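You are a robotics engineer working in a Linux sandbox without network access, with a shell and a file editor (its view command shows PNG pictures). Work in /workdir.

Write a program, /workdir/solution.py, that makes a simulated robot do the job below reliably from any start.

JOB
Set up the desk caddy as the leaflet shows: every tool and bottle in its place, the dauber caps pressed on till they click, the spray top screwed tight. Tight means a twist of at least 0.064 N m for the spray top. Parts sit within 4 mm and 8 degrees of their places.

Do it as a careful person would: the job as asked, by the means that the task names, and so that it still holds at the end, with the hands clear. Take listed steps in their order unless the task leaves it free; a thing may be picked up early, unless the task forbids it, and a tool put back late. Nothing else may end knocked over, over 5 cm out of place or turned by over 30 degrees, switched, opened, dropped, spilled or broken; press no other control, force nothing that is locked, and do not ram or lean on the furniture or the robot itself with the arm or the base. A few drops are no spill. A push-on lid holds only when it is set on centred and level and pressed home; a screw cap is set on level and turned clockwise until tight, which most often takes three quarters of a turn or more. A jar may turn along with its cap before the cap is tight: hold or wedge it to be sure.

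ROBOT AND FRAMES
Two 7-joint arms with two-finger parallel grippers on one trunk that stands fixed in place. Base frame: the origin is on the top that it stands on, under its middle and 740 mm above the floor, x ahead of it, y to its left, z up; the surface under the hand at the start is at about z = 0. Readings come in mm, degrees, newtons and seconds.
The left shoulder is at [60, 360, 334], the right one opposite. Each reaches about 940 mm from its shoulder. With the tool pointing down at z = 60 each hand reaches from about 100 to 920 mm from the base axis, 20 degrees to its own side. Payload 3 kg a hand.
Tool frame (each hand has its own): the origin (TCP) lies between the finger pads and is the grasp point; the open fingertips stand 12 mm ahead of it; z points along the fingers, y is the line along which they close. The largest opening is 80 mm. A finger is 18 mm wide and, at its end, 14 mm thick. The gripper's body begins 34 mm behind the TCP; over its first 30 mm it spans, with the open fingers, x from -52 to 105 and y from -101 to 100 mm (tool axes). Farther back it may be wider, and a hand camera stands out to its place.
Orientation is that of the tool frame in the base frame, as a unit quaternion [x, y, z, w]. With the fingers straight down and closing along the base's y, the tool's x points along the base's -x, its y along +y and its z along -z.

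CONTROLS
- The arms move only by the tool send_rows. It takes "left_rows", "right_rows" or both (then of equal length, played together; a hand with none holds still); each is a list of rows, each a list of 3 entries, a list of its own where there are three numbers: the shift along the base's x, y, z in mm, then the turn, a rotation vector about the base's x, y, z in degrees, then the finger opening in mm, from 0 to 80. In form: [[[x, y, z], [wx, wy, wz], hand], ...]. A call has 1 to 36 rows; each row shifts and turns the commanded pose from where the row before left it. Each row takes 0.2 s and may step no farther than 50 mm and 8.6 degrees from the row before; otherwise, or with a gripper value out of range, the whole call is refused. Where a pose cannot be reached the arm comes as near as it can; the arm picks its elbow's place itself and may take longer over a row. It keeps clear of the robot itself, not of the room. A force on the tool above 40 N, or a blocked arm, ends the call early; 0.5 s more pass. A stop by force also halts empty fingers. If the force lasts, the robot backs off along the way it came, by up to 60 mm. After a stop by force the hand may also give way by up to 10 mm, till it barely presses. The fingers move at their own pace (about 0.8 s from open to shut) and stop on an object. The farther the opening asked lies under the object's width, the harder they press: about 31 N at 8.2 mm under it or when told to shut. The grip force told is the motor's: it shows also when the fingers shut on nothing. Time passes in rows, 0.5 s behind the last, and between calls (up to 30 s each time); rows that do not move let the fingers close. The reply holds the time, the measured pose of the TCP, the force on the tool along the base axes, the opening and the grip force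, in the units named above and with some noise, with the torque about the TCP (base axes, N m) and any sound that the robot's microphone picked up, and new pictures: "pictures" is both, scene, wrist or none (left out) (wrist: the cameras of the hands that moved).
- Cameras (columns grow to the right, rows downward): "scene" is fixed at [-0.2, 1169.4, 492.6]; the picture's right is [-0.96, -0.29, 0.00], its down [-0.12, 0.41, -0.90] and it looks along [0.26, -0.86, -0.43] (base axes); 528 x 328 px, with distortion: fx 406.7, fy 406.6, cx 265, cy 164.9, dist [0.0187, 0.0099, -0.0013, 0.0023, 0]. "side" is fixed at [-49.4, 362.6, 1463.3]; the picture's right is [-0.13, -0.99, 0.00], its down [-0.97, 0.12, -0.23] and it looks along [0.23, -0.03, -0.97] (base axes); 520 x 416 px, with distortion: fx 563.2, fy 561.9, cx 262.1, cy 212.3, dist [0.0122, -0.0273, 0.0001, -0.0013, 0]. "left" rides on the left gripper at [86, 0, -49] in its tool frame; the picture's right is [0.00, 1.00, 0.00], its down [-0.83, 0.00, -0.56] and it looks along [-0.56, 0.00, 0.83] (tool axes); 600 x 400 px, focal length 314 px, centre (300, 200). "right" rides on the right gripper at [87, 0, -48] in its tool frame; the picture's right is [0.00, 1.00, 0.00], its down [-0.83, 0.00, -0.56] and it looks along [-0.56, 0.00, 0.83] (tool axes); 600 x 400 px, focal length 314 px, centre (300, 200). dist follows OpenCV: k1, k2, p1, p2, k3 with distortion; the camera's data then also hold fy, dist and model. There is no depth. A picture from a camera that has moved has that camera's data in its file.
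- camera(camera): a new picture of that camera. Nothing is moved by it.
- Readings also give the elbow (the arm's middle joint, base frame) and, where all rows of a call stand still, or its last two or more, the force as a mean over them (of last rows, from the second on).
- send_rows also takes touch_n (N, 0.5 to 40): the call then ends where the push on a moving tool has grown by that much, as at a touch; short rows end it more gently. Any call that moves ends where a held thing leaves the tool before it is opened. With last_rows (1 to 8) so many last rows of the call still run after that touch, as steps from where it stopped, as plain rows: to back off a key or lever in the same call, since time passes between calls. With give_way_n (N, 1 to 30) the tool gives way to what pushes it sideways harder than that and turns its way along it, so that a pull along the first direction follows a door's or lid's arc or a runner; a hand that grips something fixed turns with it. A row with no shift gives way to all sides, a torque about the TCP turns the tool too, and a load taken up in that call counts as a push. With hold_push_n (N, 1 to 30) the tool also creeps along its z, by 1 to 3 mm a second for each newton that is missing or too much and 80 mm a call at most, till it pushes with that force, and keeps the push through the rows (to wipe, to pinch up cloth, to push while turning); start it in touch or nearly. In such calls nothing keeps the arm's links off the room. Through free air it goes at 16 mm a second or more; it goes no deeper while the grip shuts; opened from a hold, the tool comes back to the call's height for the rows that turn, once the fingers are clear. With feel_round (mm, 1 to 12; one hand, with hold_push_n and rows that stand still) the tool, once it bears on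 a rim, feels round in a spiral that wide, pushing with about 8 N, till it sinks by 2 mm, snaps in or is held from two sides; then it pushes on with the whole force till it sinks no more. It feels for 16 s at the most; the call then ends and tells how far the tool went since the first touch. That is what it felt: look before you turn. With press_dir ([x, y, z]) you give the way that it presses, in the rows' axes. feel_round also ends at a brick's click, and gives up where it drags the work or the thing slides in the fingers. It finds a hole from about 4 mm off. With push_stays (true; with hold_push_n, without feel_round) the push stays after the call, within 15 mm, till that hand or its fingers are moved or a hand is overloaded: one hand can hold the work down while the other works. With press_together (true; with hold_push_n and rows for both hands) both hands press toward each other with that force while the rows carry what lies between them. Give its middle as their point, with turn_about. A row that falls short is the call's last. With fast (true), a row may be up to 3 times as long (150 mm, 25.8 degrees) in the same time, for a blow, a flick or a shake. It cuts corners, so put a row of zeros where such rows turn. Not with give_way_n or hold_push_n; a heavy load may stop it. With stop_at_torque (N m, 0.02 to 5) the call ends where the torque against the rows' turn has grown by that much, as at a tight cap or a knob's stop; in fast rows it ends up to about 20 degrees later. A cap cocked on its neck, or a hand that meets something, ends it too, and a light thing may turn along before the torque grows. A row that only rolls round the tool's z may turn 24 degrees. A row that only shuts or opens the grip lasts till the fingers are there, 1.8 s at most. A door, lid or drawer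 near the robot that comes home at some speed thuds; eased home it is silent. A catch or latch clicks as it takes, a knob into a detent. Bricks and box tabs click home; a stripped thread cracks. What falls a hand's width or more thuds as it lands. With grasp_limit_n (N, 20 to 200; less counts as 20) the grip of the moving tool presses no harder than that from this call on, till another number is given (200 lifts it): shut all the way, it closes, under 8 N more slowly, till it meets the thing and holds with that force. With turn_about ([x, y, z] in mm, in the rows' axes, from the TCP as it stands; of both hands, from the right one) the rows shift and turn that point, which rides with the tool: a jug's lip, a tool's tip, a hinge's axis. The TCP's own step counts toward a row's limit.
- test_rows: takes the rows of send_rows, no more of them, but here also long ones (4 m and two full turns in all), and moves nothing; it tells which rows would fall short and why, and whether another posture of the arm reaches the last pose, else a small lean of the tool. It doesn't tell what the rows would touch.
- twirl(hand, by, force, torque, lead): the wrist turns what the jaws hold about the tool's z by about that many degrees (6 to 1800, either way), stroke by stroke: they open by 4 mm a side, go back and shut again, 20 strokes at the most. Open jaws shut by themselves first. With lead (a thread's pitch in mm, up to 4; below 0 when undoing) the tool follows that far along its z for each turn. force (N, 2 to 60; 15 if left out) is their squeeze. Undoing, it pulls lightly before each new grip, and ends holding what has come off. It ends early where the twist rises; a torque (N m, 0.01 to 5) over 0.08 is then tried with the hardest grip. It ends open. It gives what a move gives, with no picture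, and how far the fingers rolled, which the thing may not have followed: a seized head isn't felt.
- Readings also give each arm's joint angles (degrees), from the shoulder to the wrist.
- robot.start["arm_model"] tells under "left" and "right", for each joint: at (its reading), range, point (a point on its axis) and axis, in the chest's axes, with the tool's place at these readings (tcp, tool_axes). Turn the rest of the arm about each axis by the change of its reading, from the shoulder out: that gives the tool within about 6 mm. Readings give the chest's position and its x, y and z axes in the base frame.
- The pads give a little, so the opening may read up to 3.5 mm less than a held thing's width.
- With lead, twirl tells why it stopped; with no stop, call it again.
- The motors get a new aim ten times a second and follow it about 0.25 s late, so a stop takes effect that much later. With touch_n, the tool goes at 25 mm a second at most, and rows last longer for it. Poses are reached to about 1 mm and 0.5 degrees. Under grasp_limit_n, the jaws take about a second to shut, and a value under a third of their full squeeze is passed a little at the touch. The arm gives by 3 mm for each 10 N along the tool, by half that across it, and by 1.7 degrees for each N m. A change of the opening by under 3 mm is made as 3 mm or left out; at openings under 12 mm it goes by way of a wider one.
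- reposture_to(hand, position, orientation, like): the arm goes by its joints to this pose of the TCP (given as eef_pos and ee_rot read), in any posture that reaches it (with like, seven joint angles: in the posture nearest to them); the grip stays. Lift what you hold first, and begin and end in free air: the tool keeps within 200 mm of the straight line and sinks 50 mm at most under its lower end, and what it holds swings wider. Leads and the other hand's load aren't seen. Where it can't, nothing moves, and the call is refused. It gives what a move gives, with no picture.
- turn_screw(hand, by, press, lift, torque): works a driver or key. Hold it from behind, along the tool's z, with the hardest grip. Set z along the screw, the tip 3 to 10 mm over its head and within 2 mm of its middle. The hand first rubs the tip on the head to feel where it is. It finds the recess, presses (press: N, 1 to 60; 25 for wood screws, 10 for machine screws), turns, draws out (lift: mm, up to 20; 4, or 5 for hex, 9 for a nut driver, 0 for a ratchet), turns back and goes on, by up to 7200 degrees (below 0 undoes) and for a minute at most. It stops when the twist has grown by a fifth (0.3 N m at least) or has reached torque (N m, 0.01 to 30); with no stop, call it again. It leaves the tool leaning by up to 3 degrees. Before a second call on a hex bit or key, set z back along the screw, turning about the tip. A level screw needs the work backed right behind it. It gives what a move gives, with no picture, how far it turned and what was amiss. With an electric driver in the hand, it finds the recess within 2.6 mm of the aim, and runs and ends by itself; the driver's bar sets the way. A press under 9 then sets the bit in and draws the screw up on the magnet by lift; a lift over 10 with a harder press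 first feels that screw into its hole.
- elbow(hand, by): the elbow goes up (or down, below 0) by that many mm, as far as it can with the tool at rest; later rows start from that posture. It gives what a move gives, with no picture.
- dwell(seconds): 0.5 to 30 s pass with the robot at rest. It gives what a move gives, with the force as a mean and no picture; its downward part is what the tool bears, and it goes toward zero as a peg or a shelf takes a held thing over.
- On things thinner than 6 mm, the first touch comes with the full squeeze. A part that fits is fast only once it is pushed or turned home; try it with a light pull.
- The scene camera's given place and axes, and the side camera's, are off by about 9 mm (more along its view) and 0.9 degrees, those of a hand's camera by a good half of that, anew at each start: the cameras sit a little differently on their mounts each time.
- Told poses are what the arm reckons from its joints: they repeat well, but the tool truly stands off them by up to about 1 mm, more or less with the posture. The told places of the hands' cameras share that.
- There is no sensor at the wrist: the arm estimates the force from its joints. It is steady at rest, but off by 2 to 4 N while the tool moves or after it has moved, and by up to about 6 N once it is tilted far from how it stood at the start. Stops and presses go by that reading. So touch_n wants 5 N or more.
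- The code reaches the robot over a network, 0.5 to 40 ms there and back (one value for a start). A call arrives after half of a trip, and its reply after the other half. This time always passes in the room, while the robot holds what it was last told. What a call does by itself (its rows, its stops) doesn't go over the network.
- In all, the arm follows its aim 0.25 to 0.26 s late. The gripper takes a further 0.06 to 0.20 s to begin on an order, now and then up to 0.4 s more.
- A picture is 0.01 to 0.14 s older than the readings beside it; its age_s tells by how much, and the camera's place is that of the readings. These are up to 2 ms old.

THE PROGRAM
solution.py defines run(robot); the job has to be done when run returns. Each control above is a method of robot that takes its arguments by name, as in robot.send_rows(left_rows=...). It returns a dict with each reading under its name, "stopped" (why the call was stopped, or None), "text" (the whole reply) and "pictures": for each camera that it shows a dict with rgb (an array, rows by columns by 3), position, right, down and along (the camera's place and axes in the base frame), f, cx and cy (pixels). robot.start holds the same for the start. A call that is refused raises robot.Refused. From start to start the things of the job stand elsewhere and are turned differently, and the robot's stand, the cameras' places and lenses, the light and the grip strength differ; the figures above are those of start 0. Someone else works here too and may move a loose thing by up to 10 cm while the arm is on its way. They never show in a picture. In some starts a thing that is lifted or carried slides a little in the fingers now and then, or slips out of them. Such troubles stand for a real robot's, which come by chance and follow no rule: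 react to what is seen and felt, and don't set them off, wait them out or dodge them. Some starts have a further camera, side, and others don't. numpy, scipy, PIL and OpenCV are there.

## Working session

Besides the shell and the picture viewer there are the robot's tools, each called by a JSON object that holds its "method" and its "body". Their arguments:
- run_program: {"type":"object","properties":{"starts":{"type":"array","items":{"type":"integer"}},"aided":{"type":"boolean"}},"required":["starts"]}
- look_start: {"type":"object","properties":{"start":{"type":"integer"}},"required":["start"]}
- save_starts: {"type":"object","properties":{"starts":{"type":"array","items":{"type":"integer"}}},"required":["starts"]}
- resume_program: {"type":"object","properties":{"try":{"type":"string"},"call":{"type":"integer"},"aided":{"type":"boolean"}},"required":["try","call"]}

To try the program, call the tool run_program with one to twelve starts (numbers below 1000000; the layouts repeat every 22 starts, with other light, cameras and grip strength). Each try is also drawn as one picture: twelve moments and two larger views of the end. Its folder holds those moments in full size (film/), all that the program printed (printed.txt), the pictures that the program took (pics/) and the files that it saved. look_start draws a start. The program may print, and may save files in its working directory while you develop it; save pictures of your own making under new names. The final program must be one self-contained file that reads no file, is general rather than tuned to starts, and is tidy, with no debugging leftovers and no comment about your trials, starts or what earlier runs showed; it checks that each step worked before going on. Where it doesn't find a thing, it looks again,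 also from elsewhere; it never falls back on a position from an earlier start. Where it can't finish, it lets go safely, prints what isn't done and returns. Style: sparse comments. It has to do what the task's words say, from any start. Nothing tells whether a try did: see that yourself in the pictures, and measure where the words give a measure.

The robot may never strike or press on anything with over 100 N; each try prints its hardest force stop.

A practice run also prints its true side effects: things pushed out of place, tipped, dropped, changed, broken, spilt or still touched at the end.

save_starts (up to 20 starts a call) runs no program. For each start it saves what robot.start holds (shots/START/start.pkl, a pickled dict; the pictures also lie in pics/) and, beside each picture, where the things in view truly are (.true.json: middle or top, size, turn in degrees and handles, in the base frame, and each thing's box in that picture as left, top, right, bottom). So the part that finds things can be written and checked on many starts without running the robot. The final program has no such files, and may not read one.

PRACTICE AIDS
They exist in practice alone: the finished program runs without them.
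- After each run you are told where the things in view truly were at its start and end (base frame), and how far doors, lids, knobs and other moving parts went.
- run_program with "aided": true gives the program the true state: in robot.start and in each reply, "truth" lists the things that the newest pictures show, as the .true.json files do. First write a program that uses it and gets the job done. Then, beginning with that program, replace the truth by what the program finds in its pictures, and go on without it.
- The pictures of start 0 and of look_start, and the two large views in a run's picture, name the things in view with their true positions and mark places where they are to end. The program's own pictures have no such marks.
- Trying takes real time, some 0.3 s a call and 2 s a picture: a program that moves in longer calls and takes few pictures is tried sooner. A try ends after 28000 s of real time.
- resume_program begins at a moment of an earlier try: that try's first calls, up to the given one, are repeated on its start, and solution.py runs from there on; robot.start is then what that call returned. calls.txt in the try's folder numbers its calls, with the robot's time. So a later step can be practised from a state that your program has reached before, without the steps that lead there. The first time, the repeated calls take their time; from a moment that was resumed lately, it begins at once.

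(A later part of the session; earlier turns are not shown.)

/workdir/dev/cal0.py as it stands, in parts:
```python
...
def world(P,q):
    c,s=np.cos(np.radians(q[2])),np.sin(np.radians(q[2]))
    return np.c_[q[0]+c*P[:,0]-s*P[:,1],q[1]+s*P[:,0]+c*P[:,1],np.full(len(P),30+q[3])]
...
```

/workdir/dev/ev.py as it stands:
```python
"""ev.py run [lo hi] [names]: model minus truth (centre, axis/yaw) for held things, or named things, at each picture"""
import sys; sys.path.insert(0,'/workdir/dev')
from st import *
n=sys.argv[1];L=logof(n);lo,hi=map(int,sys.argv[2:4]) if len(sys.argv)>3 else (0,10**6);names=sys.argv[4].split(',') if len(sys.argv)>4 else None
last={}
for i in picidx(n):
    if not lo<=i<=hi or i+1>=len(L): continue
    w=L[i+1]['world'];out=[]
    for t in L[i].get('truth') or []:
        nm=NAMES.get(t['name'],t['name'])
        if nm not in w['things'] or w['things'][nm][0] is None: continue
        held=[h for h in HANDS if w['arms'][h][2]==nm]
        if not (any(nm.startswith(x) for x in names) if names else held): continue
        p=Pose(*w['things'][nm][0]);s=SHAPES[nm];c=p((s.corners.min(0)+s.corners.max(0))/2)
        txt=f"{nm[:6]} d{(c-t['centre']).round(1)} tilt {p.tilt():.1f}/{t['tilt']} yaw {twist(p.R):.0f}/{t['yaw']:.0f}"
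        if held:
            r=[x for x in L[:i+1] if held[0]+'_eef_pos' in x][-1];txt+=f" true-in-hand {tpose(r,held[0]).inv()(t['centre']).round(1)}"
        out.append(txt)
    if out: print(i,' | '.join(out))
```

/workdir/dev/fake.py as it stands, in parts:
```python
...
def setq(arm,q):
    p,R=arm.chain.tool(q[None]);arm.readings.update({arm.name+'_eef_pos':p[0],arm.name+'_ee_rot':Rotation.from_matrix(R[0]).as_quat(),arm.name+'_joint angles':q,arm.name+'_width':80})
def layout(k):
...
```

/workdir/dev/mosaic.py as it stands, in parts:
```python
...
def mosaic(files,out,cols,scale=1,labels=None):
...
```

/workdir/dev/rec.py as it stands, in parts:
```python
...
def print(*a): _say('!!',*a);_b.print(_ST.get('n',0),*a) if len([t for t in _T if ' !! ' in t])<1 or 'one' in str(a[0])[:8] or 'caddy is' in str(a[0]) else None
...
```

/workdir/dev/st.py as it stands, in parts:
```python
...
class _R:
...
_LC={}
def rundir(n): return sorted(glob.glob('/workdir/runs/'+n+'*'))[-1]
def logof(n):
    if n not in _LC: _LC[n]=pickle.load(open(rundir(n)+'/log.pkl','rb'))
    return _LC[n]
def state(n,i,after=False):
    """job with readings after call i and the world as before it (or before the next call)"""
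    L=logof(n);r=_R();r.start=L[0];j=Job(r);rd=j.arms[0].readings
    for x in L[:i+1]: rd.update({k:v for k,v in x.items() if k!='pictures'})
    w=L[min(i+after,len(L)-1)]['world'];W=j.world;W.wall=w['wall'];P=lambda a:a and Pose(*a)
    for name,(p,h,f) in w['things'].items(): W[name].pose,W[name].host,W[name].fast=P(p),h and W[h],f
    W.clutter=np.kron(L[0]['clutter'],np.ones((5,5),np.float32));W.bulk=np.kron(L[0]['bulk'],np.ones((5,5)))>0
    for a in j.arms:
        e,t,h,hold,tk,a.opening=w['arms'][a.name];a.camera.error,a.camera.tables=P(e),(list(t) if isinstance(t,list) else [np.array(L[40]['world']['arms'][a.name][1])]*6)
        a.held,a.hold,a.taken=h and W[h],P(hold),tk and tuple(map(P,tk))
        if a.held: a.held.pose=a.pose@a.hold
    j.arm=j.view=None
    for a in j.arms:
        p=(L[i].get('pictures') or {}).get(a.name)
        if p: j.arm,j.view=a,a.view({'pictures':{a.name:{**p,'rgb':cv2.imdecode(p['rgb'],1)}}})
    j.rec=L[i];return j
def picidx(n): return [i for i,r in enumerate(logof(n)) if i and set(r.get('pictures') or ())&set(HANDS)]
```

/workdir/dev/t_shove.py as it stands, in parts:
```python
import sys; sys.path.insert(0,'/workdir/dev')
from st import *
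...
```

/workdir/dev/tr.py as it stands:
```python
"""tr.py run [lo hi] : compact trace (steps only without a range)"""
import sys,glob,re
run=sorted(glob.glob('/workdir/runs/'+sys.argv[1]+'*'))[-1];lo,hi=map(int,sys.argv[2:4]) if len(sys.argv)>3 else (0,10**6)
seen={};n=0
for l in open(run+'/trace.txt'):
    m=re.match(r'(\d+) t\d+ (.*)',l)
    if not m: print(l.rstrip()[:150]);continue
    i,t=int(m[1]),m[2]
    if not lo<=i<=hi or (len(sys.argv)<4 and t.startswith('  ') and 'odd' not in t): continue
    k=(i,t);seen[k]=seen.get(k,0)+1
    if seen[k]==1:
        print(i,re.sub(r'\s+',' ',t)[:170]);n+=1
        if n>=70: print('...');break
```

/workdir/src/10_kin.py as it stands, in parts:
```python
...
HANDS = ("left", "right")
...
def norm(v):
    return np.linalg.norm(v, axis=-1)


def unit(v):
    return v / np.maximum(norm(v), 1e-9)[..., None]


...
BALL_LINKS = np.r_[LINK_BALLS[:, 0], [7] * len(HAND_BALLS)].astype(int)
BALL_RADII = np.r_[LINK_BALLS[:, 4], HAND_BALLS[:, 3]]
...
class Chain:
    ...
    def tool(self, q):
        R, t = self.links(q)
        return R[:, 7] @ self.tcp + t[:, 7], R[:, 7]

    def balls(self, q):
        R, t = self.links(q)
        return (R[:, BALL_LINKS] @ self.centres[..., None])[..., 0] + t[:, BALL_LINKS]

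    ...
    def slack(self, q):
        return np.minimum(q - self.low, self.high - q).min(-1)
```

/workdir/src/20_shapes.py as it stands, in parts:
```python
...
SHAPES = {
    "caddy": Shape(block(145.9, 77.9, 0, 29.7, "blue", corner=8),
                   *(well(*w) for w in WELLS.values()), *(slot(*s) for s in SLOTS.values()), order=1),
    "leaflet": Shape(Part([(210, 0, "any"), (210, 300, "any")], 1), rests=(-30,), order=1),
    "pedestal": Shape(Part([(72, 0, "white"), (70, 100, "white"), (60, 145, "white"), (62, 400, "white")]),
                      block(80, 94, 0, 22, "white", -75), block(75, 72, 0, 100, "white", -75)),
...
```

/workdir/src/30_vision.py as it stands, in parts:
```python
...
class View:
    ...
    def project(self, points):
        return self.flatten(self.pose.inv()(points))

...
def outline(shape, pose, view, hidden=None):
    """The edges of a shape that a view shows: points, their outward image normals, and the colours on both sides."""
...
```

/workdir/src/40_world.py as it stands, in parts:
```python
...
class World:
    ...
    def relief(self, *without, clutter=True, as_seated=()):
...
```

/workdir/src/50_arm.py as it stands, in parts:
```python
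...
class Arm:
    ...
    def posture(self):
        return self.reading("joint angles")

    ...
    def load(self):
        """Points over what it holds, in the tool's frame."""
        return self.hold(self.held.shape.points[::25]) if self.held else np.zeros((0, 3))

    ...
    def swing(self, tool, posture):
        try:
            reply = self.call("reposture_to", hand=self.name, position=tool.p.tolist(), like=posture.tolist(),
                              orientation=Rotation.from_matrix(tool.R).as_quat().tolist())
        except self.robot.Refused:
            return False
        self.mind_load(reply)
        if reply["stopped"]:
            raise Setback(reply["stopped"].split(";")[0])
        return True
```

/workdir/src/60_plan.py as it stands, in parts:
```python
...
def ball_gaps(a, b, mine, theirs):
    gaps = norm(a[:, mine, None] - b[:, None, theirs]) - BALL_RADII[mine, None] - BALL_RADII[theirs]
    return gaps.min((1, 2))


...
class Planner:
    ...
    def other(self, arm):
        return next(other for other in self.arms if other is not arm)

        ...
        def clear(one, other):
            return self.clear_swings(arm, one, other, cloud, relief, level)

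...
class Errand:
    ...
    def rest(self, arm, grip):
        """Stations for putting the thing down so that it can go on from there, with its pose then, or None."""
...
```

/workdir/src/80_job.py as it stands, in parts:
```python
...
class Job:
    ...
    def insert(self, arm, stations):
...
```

View /workdir/view/a.png

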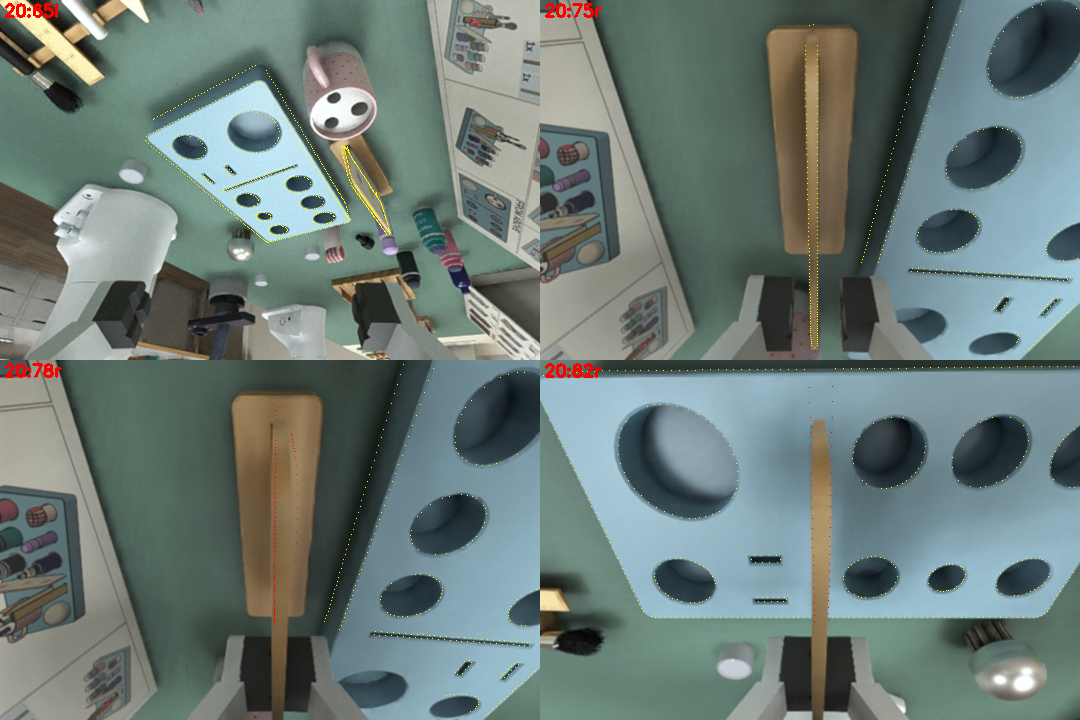

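```bash
cd /workdir && export OMP_NUM_THREADS=1 && cat > dev/t_ref.py <<'E'
import sys; sys.path.insert(0,'/workdir/dev')
from st import *
import st as S
rows=[]
for run in sorted(glob.glob('/workdir/runs/'+sys.argv[1]+'*')):
    n=run.split('/')[-1];L=logof(n);r=_R() if 0 else S._R();r.start=L[0];j=Job(r);rd=j.arms[0].readings
    for i,x in enumerate(L[1:],1):
        c=x['call']
        if c[0]=='reposture_to':
            a=j.arms[HANDS.index(c[1]['hand'])];o=j.planner.other(a);q=np.linspace(a.posture,c[1]['like'],25);B=a.chain.balls(q);T=o.chain.balls(o.posture[None])
            p,R=a.chain.tool(q);ev=BALL_LINKS>=0;u=unit(p[-1]-p[0]);al=np.clip((p-p[0])@u,0,norm(p[-1]-p[0]))
            g=ball_gaps(B,T,BALL_LINKS>=2,ev);W=j.world.robot;mast=norm(B[:,:,None]-SHAPES['mast'].points[::40])-BALL_RADII[:,None]
            rows.append((n[-3:],i,a.name[0],x.get('refused','ok')[:22],round(g.min()),int(g.argmin()),round(ball_gaps(B,B,BALL_LINKS>=5,BALL_LINKS<=2).min()),round(mast[:,BALL_LINKS>=2].min()),round(norm(p-p[0]-al[:,None]*u).max()),round(p[[0,-1],2].min()-p[:,2].min()),round(a.chain.slack(q).min()),round(abs(q[-1]-q[0]).max()),
              round(abs(np.array(x[a.name+'_joint angles'])-q[-1]).max()) if 'refused' not in x else -1,round(p[0,2]),round(p[-1,2]),round(p[:,0].max())))
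        rd.update({k:v for k,v in x.items() if k!='pictures'})
    S._LC.clear()
pickle.dump(rows,open('/tmp/ref.pkl','wb'))
ok=[r for r in rows if r[3]=='ok'];bad=[r for r in rows if r[3]!='ok'];print(len(ok),len(bad))
A=np.array([r[4:] for r in ok]);print('gap,at,self,mast,line,sink,slack,dq,miss,z0,z1,xmax');print(np.percentile(A,[0,2,10,50,90,98,100],axis=0).round())
seen=set()
for r in bad:
    if (r[0],r[1]//25) not in seen: seen.add((r[0],r[1]//25));print(*r)
E
python dev/t_ref.py 031
```

```text
855 70
gap,at,self,mast,line,sink,slack,dq,miss,z0,z1,xmax
[[ 15.   0.  69.  38.   0.   0.   2.   5.   0. 124. 124.   4.]
 [ 24.   0. 102.  81.   3.   0.  11.  13.   0. 240. 170. 168.]
 [ 45.   0. 103. 149.  10.   0.  19.  22.   0. 300. 283. 236.]
 [351.  22. 162. 228.  35.   0.  37.  48.   1. 338. 331. 484.]
 [456.  24. 204. 262. 112.   0.  59. 106.   5. 421. 420. 549.]
 [501.  24. 206. 316. 161.   3.  61. 185.  12. 482. 481. 610.]
 [503.  24. 240. 316. 276.  31.  74. 300.  28. 689. 688. 671.]]
220 92 l it found no way there; 47 0 162 230 98 0 19 75 -1 380 380 204
220 101 l it found no way there; 48 0 173 232 117 0 22 100 -1 420 385 250
220 136 l it found no way there; 48 0 162 230 98 0 18 76 -1 380 380 204
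220 152 l it found no way there; 35 23 170 260 80 0 29 64 -1 419 160 459
220 176 l it found no way there; 102 24 177 260 110 29 30 68 -1 420 258 496
220 200 l it found no way there; 29 24 169 260 30 0 30 36 -1 420 210 458
220 227 l it found no way there; 54 15 176 260 66 0 30 57 -1 420 180 459
220 251 l it found no way there; 64 22 177 260 31 0 30 38 -1 420 233 463
223 284 l it found no way there; 23 24 154 79 123 0 34 73 -1 312 240 536
224 367 l it found no way there; 28 14 161 268 27 1 26 65 -1 360 300 477
225 121 r it found no way there; 24 17 129 52 26 0 24 35 -1 223 335 261
226 174 r it found no way there; 40 16 176 37 25 0 29 216 -1 171 240 344
229 586 l it found no way there; 42 0 161 230 98 0 19 75 -1 380 380 204
229 605 l it found no way there; 59 0 182 253 29 0 47 73 -1 420 398 299
229 626 l it found no way there; 59 0 182 215 44 0 47 80 -1 420 509 340
229 650 l it found no way there; 58 7 171 209 4 0 42 25 -1 420 448 110
229 707 l it found no way there; 50 24 124 233 73 0 21 160 -1 379 247 402
230 136 l it found no way there; 15 20 157 34 60 0 11 58 -1 451 420 359
```

```bash
cd /workdir && export OMP_NUM_THREADS=1 && cat > dev/t_ref2.py <<'E'
import sys; sys.path.insert(0,'/workdir/dev')
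from st import *
import st as S
rows=[]
for run in sorted(glob.glob('/workdir/runs/03[01]*')):
    n=run.split('/')[-1];L=logof(n);r=S._R();r.start=L[0];j=Job(r);rd=j.arms[0].readings
    for i,x in enumerate(L[1:],1):
        c=x['call']
        if c[0]=='reposture_to':
            a=j.arms[HANDS.index(c[1]['hand'])];o=j.planner.other(a);q=np.linspace(a.posture,c[1]['like'],25);B=a.chain.balls(q);T=o.chain.balls(o.posture[None])[0]
            G=norm(B[:,:,None]-T)-BALL_RADII[:,None]-BALL_RADII;M=(norm(B[:,:,None]-SHAPES['mast'].points[::40])-BALL_RADII[:,None]).min(2)
            rows.append((n[-3:],i,a.name[0],'refused' not in x,G.astype(np.float16),M,bool(x['world']['arms'][o.name][2]),B,np.abs(q[-1]-q[0]).max()))
        rd.update({k:v for k,v in x.items() if k!='pictures'})
    S._LC.clear()
pickle.dump(rows,open('/tmp/ref2.pkl','wb'))
E
python dev/t_ref2.py; cat > /tmp/d4.py <<'E'
import pickle,numpy as np
rows=pickle.load(open('/tmp/ref2.pkl','rb'));seen=set();out=[]
for n,i,h,ok,G,M,held,B,dq in rows:
    G=G.astype(float);g=G[:,6:].min();k=np.unravel_index(G[:,6:].argmin(),G[:,6:].shape)
    if (g<62 or not ok) and (n,i//20,ok) not in seen:
        seen.add((n,i//20,ok));out.append((ok,round(g),f'{n}:{i}{h} t{k[0]} me{k[1]+6} them{k[2]} mast{M[:,6:].min():.0f}'))
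for ok in (False,True): print(ok,' | '.join(f'{g} {t}' for o,g,t in sorted(out) if o==ok)[:2600])
E
python /tmp/d4.py
```

```text
False 15 230:136l t20 me30 them9 mast34 | 23 223:284l t24 me30 them6 mast79 | 24 225:121r t17 me32 them26 mast52 | 28 224:367l t14 me32 them22 mast268 | 29 220:200l t24 me25 them30 mast260 | 35 220:152l t23 me27 them27 mast260 | 35 220:182l t23 me27 them27 mast260 | 40 226:174r t16 me27 them5 mast37 | 42 220:221l t18 me25 them30 mast260 | 42 229:586l t0 me8 them19 mast230 | 47 220:92l t0 me7 them19 mast230 | 48 220:101l t0 me7 them19 mast232 | 48 220:122l t0 me7 them19 mast232 | 50 229:707l t24 me25 them30 mast233 | 56 229:623l t10 me8 them18 mast199 | 59 229:605l t0 me8 them18 mast253 | 59 229:640l t0 me8 them18 mast258 | 66 220:242l t11 me25 them30 mast260 | 103 220:161l t0 me6 them19 mast260
True 15 223:349r t15 me26 them22 mast79 | 16 220:43r t24 me27 them9 mast166 | 17 222:573l t15 me27 them19 mast118 | 17 t64:78l t24 me26 them6 mast127 | 18 228:121r t13 me26 them22 mast81 | 18 229:701r t19 me22 them9 mast170 | 18 t49:1289l t24 me30 them6 mast142 | 18 t49:475r t24 me27 them5 mast227 | 20 228:101r t13 me26 them22 mast82 | 21 221:160r t8 me22 them9 mast162 | 21 224:220r t0 me32 them9 mast143 | 22 221:209r t0 me22 them9 mast193 | 22 224:250r t0 me32 them9 mast114 | 22 t64:479r t24 me19 them8 mast148 | 24 229:659r t0 me19 them12 mast156 | 24 229:725r t0 me22 them13 mast205 | 25 223:211r t24 me27 them5 mast108 | 26 221:146r t24 me32 them8 mast162 | 26 t49:281r t18 me19 them5 mast159 | 27 222:436l t12 me27 them18 mast204 | 27 225:120r t0 me21 them17 mast52 | 28 224:201r t24 me27 them7 mast188 | 30 231:348l t0 me14 them17 mast95 | 30 t49:586r t24 me19 them8 mast228 | 32 221:183r t0 me27 them8 mast162 | 32 231:333r t24 me6 them22 mast233 | 32 t49:751r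 t24 me26 them5 mast227 | 33 229:545r t0 me19 them8 mast227 | 34 221:81r t0 me27 them9 mast154 | 34 224:266r t0 me27 them9 mast140 | 35 231:853r t24 me27 them4 mast227 | 36 222:524l t17 me27 them17 mast201 | 36 222:545l t17 me27 them19 mast220 | 37 227:520r t16 me26 them20 mast137 | 37 229:282r t24 me30 them4 mast72 | 38 222:442l t11 me25 them27 mast116 | 38 227:547r t0 me26 them5 mast56 | 39 223:324r t17 me25 them22 mast95 | 40 222:464l t11 me25 them27 mast114 | 40 223:315r t0 me32 them22 mast199 | 40 224:133r t24 me26 them5 mast136 | 40 229:592l t0 me8 them19 mast231 | 41 222:501l t24 me27 them19 mast221 | 42 227:597r t24 me19 them5 mast151 | 42 230:43r t24 me30 them9 mast227 | 43 223:160r t24 me32 them22 mast227 | 44 221:66r t24 me27 them4 mast176 | 45 222:480l t15 me27 them17 mast201 | 45 226:530r t24 me25 them25 mast197 | 46 226:568r t24 me25 them25 mast197 | 46 226:626r t24 me25 them25 mast196 | 47 222:583l t4 me27 them17 mast185 | 47 226:588r t24 me25 them25 mast197 | 47 226:606r t24 me25 them25 mast197 | 48 220:125l t0 me7 them19 mast232 | 48 224:42r t24 me27 them5 mast162 | 50 227:416r t0 me6 them22 mast233 | 51 226:113l t23 me25 them30 mast233 | 56 221:133r t24 me22 them9 mast161 | 56 221:49r t0 me19 them9 mast84 | 57 225:100l t0 me20 them22 mast293 | 57 226:97l t23 me25 them30 mast233 | 58 222:700l t24 me26 them26 mast233 | 59 222:682l t24 me26 them26 mast232 | 59 228:85r t24 me25 them26 mast230 | 59 230:415r t24 me19 them12 mast192 | 61 225:91l t24 me32 them22 mast232 | 61 229:43r t24 me27 them9 mast127 | 61 231:160l t5 me32 them9 mast126 | 62 226:43r t24 me27 them9 mast127
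```

```bash
cd /workdir && export OMP_NUM_THREADS=1 && sed -i 's/if not m: print(l.rstrip()\[:150\]);continue/if not m:\n        if "Error" in l and "dev cap" not in l: print(l.rstrip()[:150])\n        continue/' dev/tr.py && python dev/tr.py 031_start222 425 490 | grep -v travel | cut -c1-140; python dev/ev.py 031_start222 425 490 glue,cup | cut -c1-220
```

```text
426  sight glue pen [ 0.5 -0.1 0. ] 0.1 0.76
427  feel False left [ 0.3 -1. 0. ] F[1. 2. 2.]
429  hold [0. 0. 0.] [0. 0. 0.] like 0.78 own w 10.3 
429 insert glue pen right s91 b-60 y-90 c0.0
445  hold [ 0.4 0.3 -1.7] [-0.1 -0.2 0.1] like 0.85 wit2 w 10.3 
445  sight caddy [-1.9 0.8 0. ] 0.2 0.84
445  aim [ 0.5 0.1 -90.9] [0.1 0.3 0. ] False
446  feel False left [ 0.1 -0.1 0.2] F[4. 0. 1.]
447 !! glue pen: it won't go in
447 insert glue pen right s90 b-60 y-90 c0.0
467  hold [-0.1 0.4 -1.7] [-0.1 -0.1 0.1] like 0.85 wit2 w 10.2 
467  sight caddy [-0. 0. 0.] -0.0 0.86
467  aim [ 0.9 -1.2 -89.9] [-0.2 -0.1 0. ] False
468  feel False left [-0.3 -0.8 -0.3] F[ 4. 2. -1.]
469 !! glue pen: it won't go in
469 insert glue pen right s91 b-60 y-90 c0.0
489  hold [ 0.1 0.4 -1. ] [-0.1 -0.1 0.1] like 0.86 wit2 w 10.2 
489  sight caddy [ 0.2 -0.1 0. ] -0.0 0.87
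489  aim [ 1.4 -0.4 -90.2] [ 0.2 -0.1 -0. ] False
490  feel False left [ 1.1 0.7 -0.4] F[1. 1. 0.]
426 cup d[-0.4 -2.   0.1] tilt 0.0/0 yaw -89/-89 | glue p d[ 0.6 -1.6 -0.4] tilt 90.0/90 yaw 155/155
429 cup d[-0.4 -2.   0.1] tilt 0.0/0 yaw -89/-89 | glue p d[-0.2 -1.2 -0. ] tilt 89.9/90 yaw -26/155 true-in-hand [25.  -0.4 18.5]
439 cup d[-0.4 -2.   0.1] tilt 0.0/0 yaw -89/-89 | glue p d[0.2 0.1 0.4] tilt 0.5/0 yaw -74/93 true-in-hand [24.2  0.2 18.3]
445 cup d[-2.6 -1.1  0.1] tilt 0.0/0 yaw -89/-89 | glue p d[-1.3 -0.4  0.7] tilt 0.3/0 yaw -74/93 true-in-hand [24.2  0.2 18.3]
461 cup d[-2.6 -1.1  0.1] tilt 0.0/0 yaw -89/-89 | glue p d[-1.1  0.1  1.1] tilt 0.3/0 yaw -74/93 true-in-hand [24.4  0.6 18.7]
467 cup d[-2.7 -1.1  0.1] tilt 0.0/0 yaw -89/-89 | glue p d[-1.1  0.   0.7] tilt 0.2/0 yaw -74/92 true-in-hand [24.4  0.6 18.8]
483 cup d[-2.7 -1.1  0.1] tilt 0.0/0 yaw -89/-89 | glue p d[-1.  -1.   0.9] tilt 0.1/0 yaw -74/92 true-in-hand [24.7 -0.4 18.7]
489 cup d[-2.4 -1.2  0.1] tilt 0.0/0 yaw -89/-89 | glue p d[-0.3 -0.8  1.1] tilt 0.2/0 yaw -74/92 true-in-hand [24.7 -0.4 18.7]
```

```bash
cd /workdir && export OMP_NUM_THREADS=1 && cat > dev/sv.py <<'E'
"""sv.py cols scale[/box] run:i[-j][:names] ...  draws the model's outlines (after the call's processing)"""
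import sys; sys.path.insert(0,'/workdir/dev')
from st import *
ims=[];lab=[];sc,_,box=sys.argv[2].partition('/');sc=float(sc)
for a in sys.argv[3:]:
    n,i,*rest=a.split(':');lo,_,hi=i.partition('-')
    for i in [i for i in picidx(n) if int(lo)<=i<=int(hi or lo)]:
        j=state(n,i,True);W=j.world;v=j.view;held=[x.held for x in j.arms];mid=None
        im=cv2.resize(v.rgb[...,::-1],None,fx=sc,fy=sc,interpolation=cv2.INTER_CUBIC)
        for t in W.things.values():
            if t.pose is None or t.name=='leaflet' or (rest and not any(t.name.startswith(x) for x in rest[0].split(','))): continue
            if rest and t.name.startswith(rest[0].split(',')[0]): mid=(v.project(t.centre)[0]+.5)*sc
            P=outline(t.shape,t.pose,v,W.relief(*held,t,clutter=False).hides if t not in held else None)[0]
            for u in ((v.project(P)[0]+.5)*sc).astype(int):
                if u.min()>=0: im[u[1]:u[1]+1+(sc>2.4),u[0]:u[0]+1+(sc>2.4)]=(0,0,255) if t in held else (0,255,255)
        if box:
            mid=np.clip(mid if mid is not None else (0,0),0,im.shape[1::-1]);im=cv2.getRectSubPix(im,(int(box),)*2,(int(mid[0])+.5,int(mid[1])+.5))[::-1,::-1]
        ims.append(np.ascontiguousarray(im));lab.append(f'{n[-3:]}:{i}{j.arm.name[0]}')
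mosaic(ims,'/workdir/view/a.png',int(sys.argv[1]),1,lab)
E
python dev/sv.py 3 2.2/400 031_start222:435-485:glue,cup
```

```text
(no output)
```

View /workdir/view/a.png

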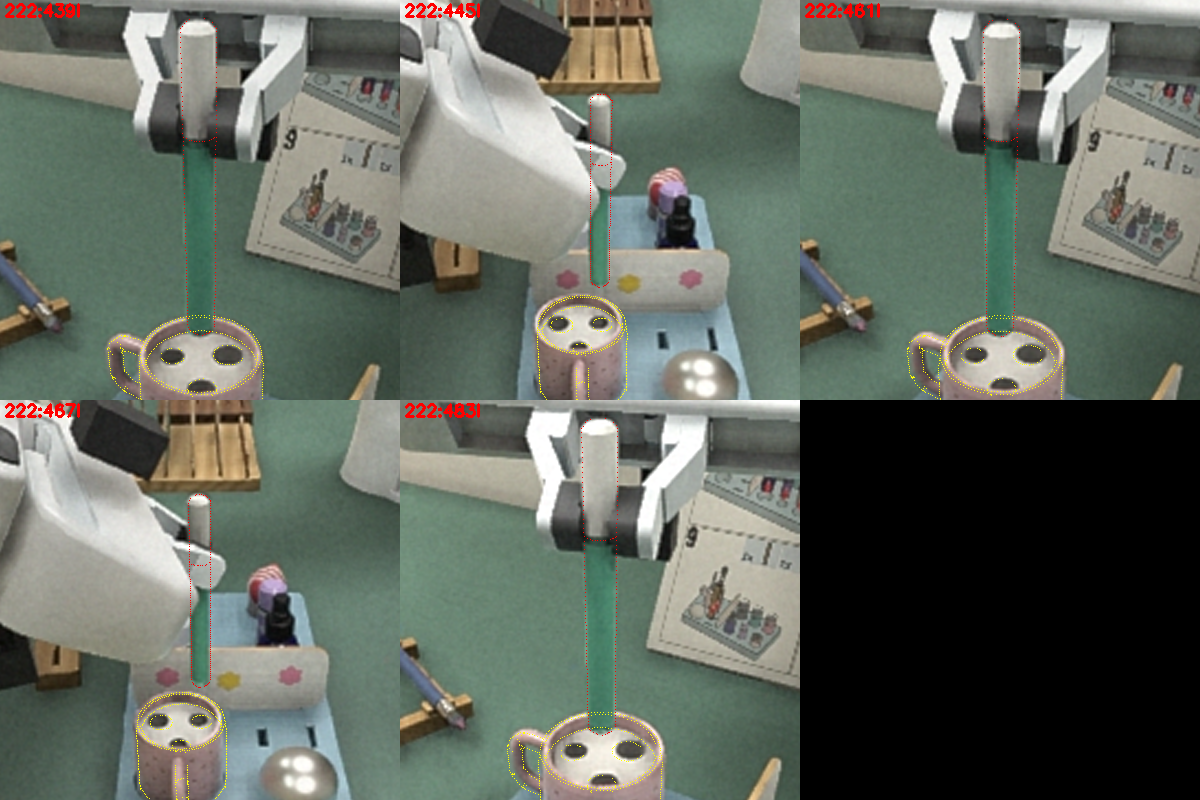

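```bash
cd /workdir && export OMP_NUM_THREADS=1 && grep -h SLID runs/031*/trace.txt | wc -l; for r in 223 225 226 231; do grep SLID runs/031_start$r/trace.txt | cut -c1-90| head -5; done; python dev/tr.py 031_start227 425 452 | grep -v travel | cut -c1-140 | head -24;  python dev/tr.py 031_start229 280 320 | grep -v travel | cut -c1-140
```

```text
40
126 t244   hold [-2.3  0.2  2.8] [ 0.1 -0.6 -0.1] like 0.87 own w 33.9 SLID
146 t277   hold [ 3.5 -0.1 -5.8] [0.1 7.8 0.1] like 0.98 own w 30.8 SLID
169 t323   hold [-6.  -0.   6.3] [ 0.1  4.4 -0.2] like 0.96 wit2 w 30.8 SLID
229 t469   hold [-5.2  0.3  2.4] [-0.   4.7  0. ] like 0.98 own w 31.1 SLID
259 t550   hold [ 3.2  0.1 -3.7] [-0.3  2.7  0.4] like 0.98 own w 31.4 SLID
79 t158   hold [  1.8  -0.7 -12.8] [-0.  -6.5 -0.3] like 0.78 own w 2.9 SLID
97 t195   hold [ 1.6  0.7 12. ] [-0.4  5.2  0. ] like 0.81 wit2 w 2.9 SLID
186 t395   hold [ 8.2  0.3 -9.4] [ 0.  11.   0.1] like 0.98 own w 31.0 SLID
221 t479   hold [ 6.1  0.  -7.2] [-0.3  7.3  0.3] like 0.98 own w 31.4 SLID
241 t528   hold [-5.4  1.2  7.3] [-0.1 -5.9  0. ] like 0.97 wit2 w 31.4 SLID
83 t171   hold [19.6  1.7 -4.2] [ -0.9 -15.8   0.5] like 0.70 own w 3.0 SLID
103 t224   hold [-14.4  -0.2   4. ] [ 0.2 14.4  0.8] like 0.86 wit2 w 3.0 SLID
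196 t408   hold [ 5.2  0.3 -2. ] [-0.3 -8.8  0.3] like 0.97 own w 32.0 SLID
202 t417   hold [-6.5  0.1  2.6] [0.1 8.  0.2] like 0.99 own w 32.0 SLID
339 t720   hold [ 6.6  0.2 -6.7] [0.3 6.5 0.3] like 0.85 own w 21.9 SLID
121 t279   hold [ 5.8  0.5 -7.5] [ 0.1 10.3  0.2] like 0.97 own w 31.6 SLID
323 t475   hold [-1.2 -0.3  3.9] [-0.1 -4.4  0.3] like 0.64 own w 30.5 SLID
425  sight dome brush [-1. -1.6 0. ] 0.0 0.40
425  find dome brush [ 214.7 -176.5 0. ] y0.0 t0 0.47
425  find dome brush [ 169.1 -174.8 16.9] y88.9 t72 0.38
425  find dome brush None 0.00
425  find dome brush [ 266.6 -145.8 46.9] y164.1 t72 0.06
425  find dome brush [ 265. -135. 30.9] y172.3 t72 0.10
425  find dome brush [ 271.3 -141.8 22.9] y180.0 t72 0.10
426  feel False left [ 0.2 -0.2 0.3] F[ 1. -1. -1.]
428  hold [-0.7 -0.1 -0. ] [ 0. -0. -0.] like 0.76 own w 50.5 
428 insert dome brush left s38 b0 y-180 c2.8
431  hold [-1.2 -0.4 1.8] [ 0.2 -3.7 0. ] like 0.84 own w 50.5 SLID
431  sight caddy [ 0.1 -0.4 0. ] -0.1 0.87
431  aim [ -0.3 -2.8 -50.4] [ 3.6 -1.4 0. ] True
433  hold [ 0.2 -0.1 0. ] [ 0. 0.1 -0. ] like 0.78 own w 50.5 
433  sight caddy [ 0.2 -0.1 0. ] 0.1 0.90
433  aim [ 0. 0.3 -35.5] [-0. -0.1 -0. ] True
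434  feel True left [0.3 0.1 8.4] F[ 1. -2. -0.]
435  push [298.1 149.1 44. ] Fz9 Tz0.05 
436  feel True left [ 0. -0.1 7.1] F[-1. 0. 2.]
438  sight dome brush [-1. -1.6 0. ] -0.0 0.49
438 take cup left s62 b0 y-200 c2.6 at [481.3 153. 0. ] y-105.0 t0
441  sight cup [ 0.3 0.7 -0. ] -70.9 0.67
441 !! cup: it isn't where it was
442 take cup left s62 b0 y0 c1.6 at [481.6 153.6 -0. ] y-175.9 t0
285  sight spray top [-0.3 -0.8 0. ] 0.0 0.61
286  feel False left [ 0.3 0. -0.1] F[-1. 0. 2.]
288  hold [ 0. -0.1 0. ] [-0. -0. -0.] like 0.63 own w 21.8 
288 insert spray top right s17 b0 y-75 c1.0
294  hold [-2. -0. -0.2] [0. 0. 0.] like 0.71 own w 21.7 
294  sight caddy [-0. -1.2 0. ] 0.5 0.76
294  aim [ 0.8 0.9 -30. ] [ 0. 0. -0.] True
295  feel True left [ 0.5 0.4 13.7] F[-0. 0. 0.]
296  push [268.5 216.8 105.4] Fz9 Tz-0.08 
297  feel True left [ 0.6 -1. 13.3] F[0. 0. 2.]
298 !! spray top: it won't go in
298 insert spray top right s18 b-0 y-75 c1.0
301  hold [-2.2 -0. -0.2] [0. 0. 0.] like 0.74 own w 21.7 
301  sight caddy [-0. 0.1 0. ] 0.1 0.75
301  aim [ -0.6 1.3 -30.1] [-0.2 0.1 -0. ] True
302  feel True left [ 0.1 1.1 13.7] F[0. 1. 1.]
303  push [266.9 218.5 105.1] Fz7 Tz0.03 
304  feel True left [-0.6 -1. 13.4] F[1. 2. 1.]
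305 !! spray top: it won't go in
305 insert spray top right s18 b-0 y-75 c1.0
308  hold [-2. -0. -0.2] [0. 0. 0.] like 0.78 own w 21.7 
308  sight caddy [-0. 0. 0.] -0.0 0.82
308  aim [ -0.2 0.6 -31.6] [-0.1 -0. 0. ] True
309  feel True left [ 0.5 0.1 13.4] F[-1. 0. 2.]
310  push [267.8 217.8 105. ] Fz8 Tz0.01 
311  feel True left [ 0. -1.3 13.7] F[1. 1. 2.]
312 !! spray top: it won't go in
312 insert spray top right s18 b-0 y-75 c1.0
315  hold [-2.2 -0. -0.2] [0. 0. 0.] like 0.67 own w 21.7 
315  sight caddy [ 0.2 -0.1 0. ] 0.1 0.76
315  aim [ -0.1 1.3 -31. ] [-0.1 -0.1 0. ] True
316  feel True left [-0.4 1.1 13.5] F[1. 1. 1.]
317  push [266.7 217.3 105.3] Fz8 Tz0.06 
318  feel True left [-0.5 0.5 13.5] F[1. 2. 3.]
319 !! spray top: it won't go in
319 insert spray top right s18 b-0 y-75 c1.0
```

```bash
cd /workdir && export OMP_NUM_THREADS=1 && python dev/tr.py 031_start231 0 70 | grep "find\|calib" | tail -16 | cut -c1-120 | head -6; python dev/tr.py 031_start221 455 552 | grep -v "travel\|find" | cut -c1-140; python dev/tr.py 031_start224 236 296 | grep -v "find" | cut -c1-170
```

```text
44  calibrate [[-2.6, -3.3, 9.9, -0.1, 0.7, 0.1], [0.8, -0.2, 2.6, -0.3, -0.3, 0.0]][307.8 30.2 -0. ] y-90.0 t0
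60  calibrate [[-2.5, -3.3, 10.0, -0.1, 0.6, 0.0], [0.9, -0.2, 2.7, -0.3, -0.4, 0.0]][308.2 29.5 -0. ] y-90.0 t0
60  find rack [289.5 350.5 0. ] y-160.6 t0 0.35
60  find holder [506.2 -48.5 0. ] y-91.4 t0 0.57
60  find cup [458.8 129.6 0. ] y69.0 t0 0.62
60  find black dauber [ 375.6 -277.8 0. ] y0.0 t0 0.59
455  push [265.6 293.1 85.3] Fz16 Tz0.13 
456  push [265.3 293.3 84. ] Fz14 Tz0.27 
457  push [264.6 293.8 84.1] Fz18 Tz0.31 
458  push [264.9 294.1 84.2] Fz18 Tz0.22 
459  push [265. 294.5 84.4] Fz16 Tz0.26 
460  push [264.8 295.2 84.1] Fz19 Tz0.18 
461  push [265.2 295.1 84.2] Fz18 Tz0.21 
462  push [265.6 295. 84.4] Fz18 Tz0.35 
467  push [267.1 292.5 85.8] Fz20 Tz0.07 
468  push [265.6 292.9 84.4] Fz14 Tz0.29 
469  push [265.1 293.2 84.2] Fz19 Tz0.23 
470  push [264.2 294. 84.1] Fz16 Tz0.22 
471  push [264.2 294.4 84.2] Fz17 Tz0.36 
472  push [264. 295.1 84.4] Fz20 Tz0.28 
473  push [264.8 295.4 84.4] Fz16 Tz0.14 
474  push [264.8 295.9 84.5] Fz17 Tz0.14 
475  push [265.1 296.4 84.5] Fz20 Tz0.32 
480  push [267.3 292.5 86.3] Fz18 Tz0.13 
481  push [265.8 292.9 85.1] Fz14 Tz0.2 
482  push [265.3 293.4 84.6] Fz18 Tz0.21 
483  push [265.2 294.2 84.3] Fz18 Tz0.37 
484  push [264.6 294.5 84.3] Fz16 Tz0.25 
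485  push [264.6 295. 84.4] Fz18 Tz0.22 
486  push [265.3 295.5 84.6] Fz18 Tz0.18 
487  push [265.1 295.8 84.6] Fz17 Tz0.22 
488  push [265.8 296. 84.6] Fz16 Tz0.31 
491 !! spray top: the right hand fell short
492 take spray top right s18 b0 y0 c5.4 at [266.1 294.9 67.2] y-106.2 t0
495  sight spray top [ 1.1 -1.7 0. ] 0.0 0.30
495 !! spray top: it isn't where it was
495 seek spray top
501  sight spray top [-0.2 0.5 0. ] 1.2 0.03
504  sight spray top [-0.1 1. 0. ] 0.6 0.03
544  sight spray top [ 0.1 -0.9 0. ] 1.6 0.03
544  seek [177.7 557.7 45. ] y176.9 t105
544 take spray top left s18 b-60 y0 c23.8 at [177.7 557.7 45. ] y176.9 t105
547  sight spray top [0.7 0.8 0. ] 4.0 0.22
...
238  test row 3 (row 3: the arm would meet the robot's body; short by 42.0 mm and 0.0 de
238 take teal dauber right s63 b-15 y0 c3.0 at [180.9 290.1 0. ] y-0.0 t0
239  test row 17 (row 17: the arm would meet the robot's body; short by 34.0 mm and 0.0 
240  test row 17 (row 17: the arm would meet the robot's body; short by 34.0 mm and 0.0 
241  test row 17 (row 17: the arm would meet the robot's body; short by 34.0 mm and 0.0 
242  test row 17 (row 17: the arm would meet the robot's body; short by 34.0 mm and 0.0 
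243  test row 17 (row 17: the arm would meet the robot's body; short by 34.0 mm and 0.0 
244  test row 17 (row 17: the arm would meet the robot's body; short by 34.0 mm and 0.0 
245  test row 14, 16, 17 (row 14: the arm would meet the robot's body; short by 8.0 mm a
246  test row 16, 17 (row 16: the arm would meet the robot's body; short by 16.0 mm and 
247  test row 16, 17 (row 16: the arm would meet the robot's body; short by 16.0 mm and 
252  test row 2, 3 (row 2: the arm would meet the robot's body; short by 32.0 mm and 0.0
253  test row 11, 12, 16, 17 (row 11: the arm would meet the robot's body; short by 4.0 
254  test row 16, 17 (row 16: the arm would meet the robot's body; short by 18.0 mm and 
255  test row 16, 17 (row 16: the arm would meet the robot's body; short by 18.0 mm and 
260  test row 2, 3 (row 2: the arm would meet the robot's body; short by 34.0 mm and 0.0
261  test row 11, 12, 16, 17 (row 11: the arm would meet the robot's body; short by 5.0 
262  test row 16, 17 (row 16: the arm would meet the robot's body; short by 19.0 mm and 
263  test row 16, 17 (row 16: the arm would meet the robot's body; short by 19.0 mm and 
268  test row 2, 3 (row 2: the arm would meet the robot's body; short by 31.0 mm and 0.0
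269  test row 11, 12, 16, 17 (row 11: the arm would meet the robot's body; short by 4.0 
270  test row 16, 17 (row 16: the arm would meet the robot's body; short by 18.0 mm and 
271  test row 16, 17 (row 16: the arm would meet the robot's body; short by 18.0 mm and 
276  test row 2, 3 (row 2: the arm would meet the robot's body; short by 32.0 mm and 0.0
276 take teal dauber right s63 b-30 y0 c3.7 at [180.9 290.1 0. ] y-0.0 t0
277  test row 16, 17 (row 16: the arm would meet the robot's body; short by 17.0 mm and 
279  travel right [180. 290. 98.] c2.6 q[39, 52, 41, 93, -3, 54, -107]
280  sight teal dauber [0.3 0. 0. ] -0.0 0.60
281  feel False left [ 0.4 -0. 0.2] F[0. 0. 0.]
283  hold [-0.9 0.9 0.2] [-0.5 0.1 0.3] like 0.67 own w 33.1 
283 insert teal dauber right s63 b-30 y-180 c0.0
285 !! teal dauber: the right hand fell short
285 insert teal dauber right s63 b-30 y-180 c0.0
287 !! teal dauber: the right hand fell short
287 insert teal dauber right s63 b-30 y-180 c0.0
289 !! teal dauber: stopped in row 18 (right hand): the force on the tool passed its limit at 50 N (the readings are from after the stop)
289 insert teal dauber right s63 b-30 y-180 c0.0
291  travel right [358. 157. 117.] c0.1 q[17, 31, 42, 129, 24, 9, -79]
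292  hold [ 0.1 0.2 -0. ] [-0.1 -0. 0.1] like 0.62 own w 33.4 
292  sight caddy [-2.4 -1.4 0. ] 3.5 0.25
292  aim [ 1.1 2.2 -48. ] [-0.2 0.4 -0. ] True
293  feel True left [ 0.7 -0.9 27.1] F[ 0. -2. -1.]
294  push [359.7 159.6 90.6] Fz6 Tz-0.1 
295  feel True left [ 0.6 -0.7 26.6] F[-2. 1. -0.]
296 !! teal dauber: it won't go in
296 insert teal dauber right s63 b-30 y-180 c0.0
```

```bash
cd /workdir && export OMP_NUM_THREADS=1 && cat > dev/calls.py <<'E'
"""calls.py run lo hi : what was asked and what came of it"""
import sys; sys.path.insert(0,'/workdir/dev')
from st import *
L=logof(sys.argv[1]);rd={}
for i,x in enumerate(L):
    c=x.get('call')
    if c and int(sys.argv[2])<=i<=int(sys.argv[3]):
        h=c[1].get('hand') or ('left' if 'left_rows' in c[1] else 'right');rows=c[1].get(h+'_rows')
        want=np.add(rd[h+'_eef_pos'],np.sum([r[0] for r in rows],0)) if rows else c[1].get('position')
        print(i,c[0][:6],h[0],len(rows or ()),'want',np.round(want or 0 if not rows else want),'got',x.get(h+'_eef_pos'),np.round(x.get(h+'_joint angles',0)),(x.get('refused') or x.get('stopped') or '')[:60],{k:str(v)[:170] for k,v in x.items() if 'short' in k or 'reach' in k} if len(sys.argv)>4 else '')
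    rd.update(x)
E
python dev/calls.py 031_start224 283 291 v; python dev/calls.py 031_start228 69 74 v; python - <<'E'
import sys; sys.path.insert(0,'/workdir/dev')
from st import *
L=logof('031_start224');print(L[285]['text'][:900]);print(L[284]['text'][:400])
E
```

```text
283 send_r r 6 want [182. 290.  98.] got [181.5, 289.8, 98.2] [  39.   52.   42.   94.   -4.   54. -107.]  {}
284 test_r r 17 want [358. 158.  69.] got None 0  {'every row is in reach': ''}
285 send_r r 18 want [358. 158. 117.] got [359.7, 156.9, 130.2] [ 16.  29.  43. 129.  25.  12. -79.]  {}
286 test_r r 17 want [358. 158.  69.] got None 0  {'every row is in reach': ''}
287 send_r r 17 want [358. 158. 117.] got [357.6, 158.2, 103.3] [ 19.  33.  40. 128.  25.   8. -80.]  {}
288 test_r r 17 want [358. 158.  69.] got None 0  {'every row is in reach': ''}
289 send_r r 18 want [358. 158. 117.] got [357.2, 159.7, 130.5] [ 16.  29.  43. 129.  26.  11. -79.] stopped in row 18 (right hand): the force on the tool passed {}
290 test_r r 17 want [358. 158.  69.] got None 0  {'every row is in reach': ''}
291 send_r r 17 want [358. 158. 117.] got [358.4, 157.0, 116.7] [ 17.  31.  42. 129.  24.   9. -79.]  {}
69 send_r l 2 want [306. -52. 122.] got [306.4, -51.8, 122.4] [  51.   10.    8.  142.   -3.   28. -119.]  {}
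70 test_r l 17 want [314. -49.  63.] got None 0  {'every row is in reach': ''}
71 send_r l 16 want [314. -49. 111.] got [313.3, -51.6, 121.2] [  43.   14.   12.  135.   13.   39. -136.]  {}
72 test_r l 17 want [314. -49.  63.] got None 0  {'every row is in reach': ''}
73 send_r l 16 want [314. -49. 111.] got [313.7, -51.4, 117.9] [  43.   14.   13.  135.   13.   39. -137.] stopped in row 13 (left hand): the force on the tool passed  {}
74 test_r l 17 want [314. -49.  63.] got None 0  {'every row is in reach': ''}
clock: 477.1
left_eef_pos: [-303.9, 570.0, 380.0]
left_ee_rot: [0.966, -0.26, 0.002, 0.0]
left_contact_force: [-0.1, 0.9, 0.2]
left_wrist_torque: [-0.21, 0.03, -0.12]
left_width: 44.2
left_finger_force: 0.0
left_joint angles: [-145.4, -24.2, -4.1, 136.3, -1.8, 68.0, 1.5]
left_elbow: [101.1, 324.2, 655.7]
right_eef_pos: [359.7, 156.9, 130.2]
right_ee_rot: [0.775, -0.576, -0.207, -0.157]
right_contact_force: [-4.5, -9.4, 32.4]
right_wrist_torque: [0.16, 0.48, 0.18]
right_width: 33.4
right_finger_force: 40.5
right_joint angles: [16.1, 29.2, 42.7, 128.9, 24.8, 11.5, -78.6]
right_elbow: [243.1, -248.9, 579.9]
right joints allow a turn about the tool's z of: [220.0, -190.0]
chest position: [-0.1, 0.1, 334.1]
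chest axes: [[1.0, 0.0, 0.0004], [0.0, 1.0, 0.0002], [-0.0004, -0.0002, 1.0]]
every row is in reach
```

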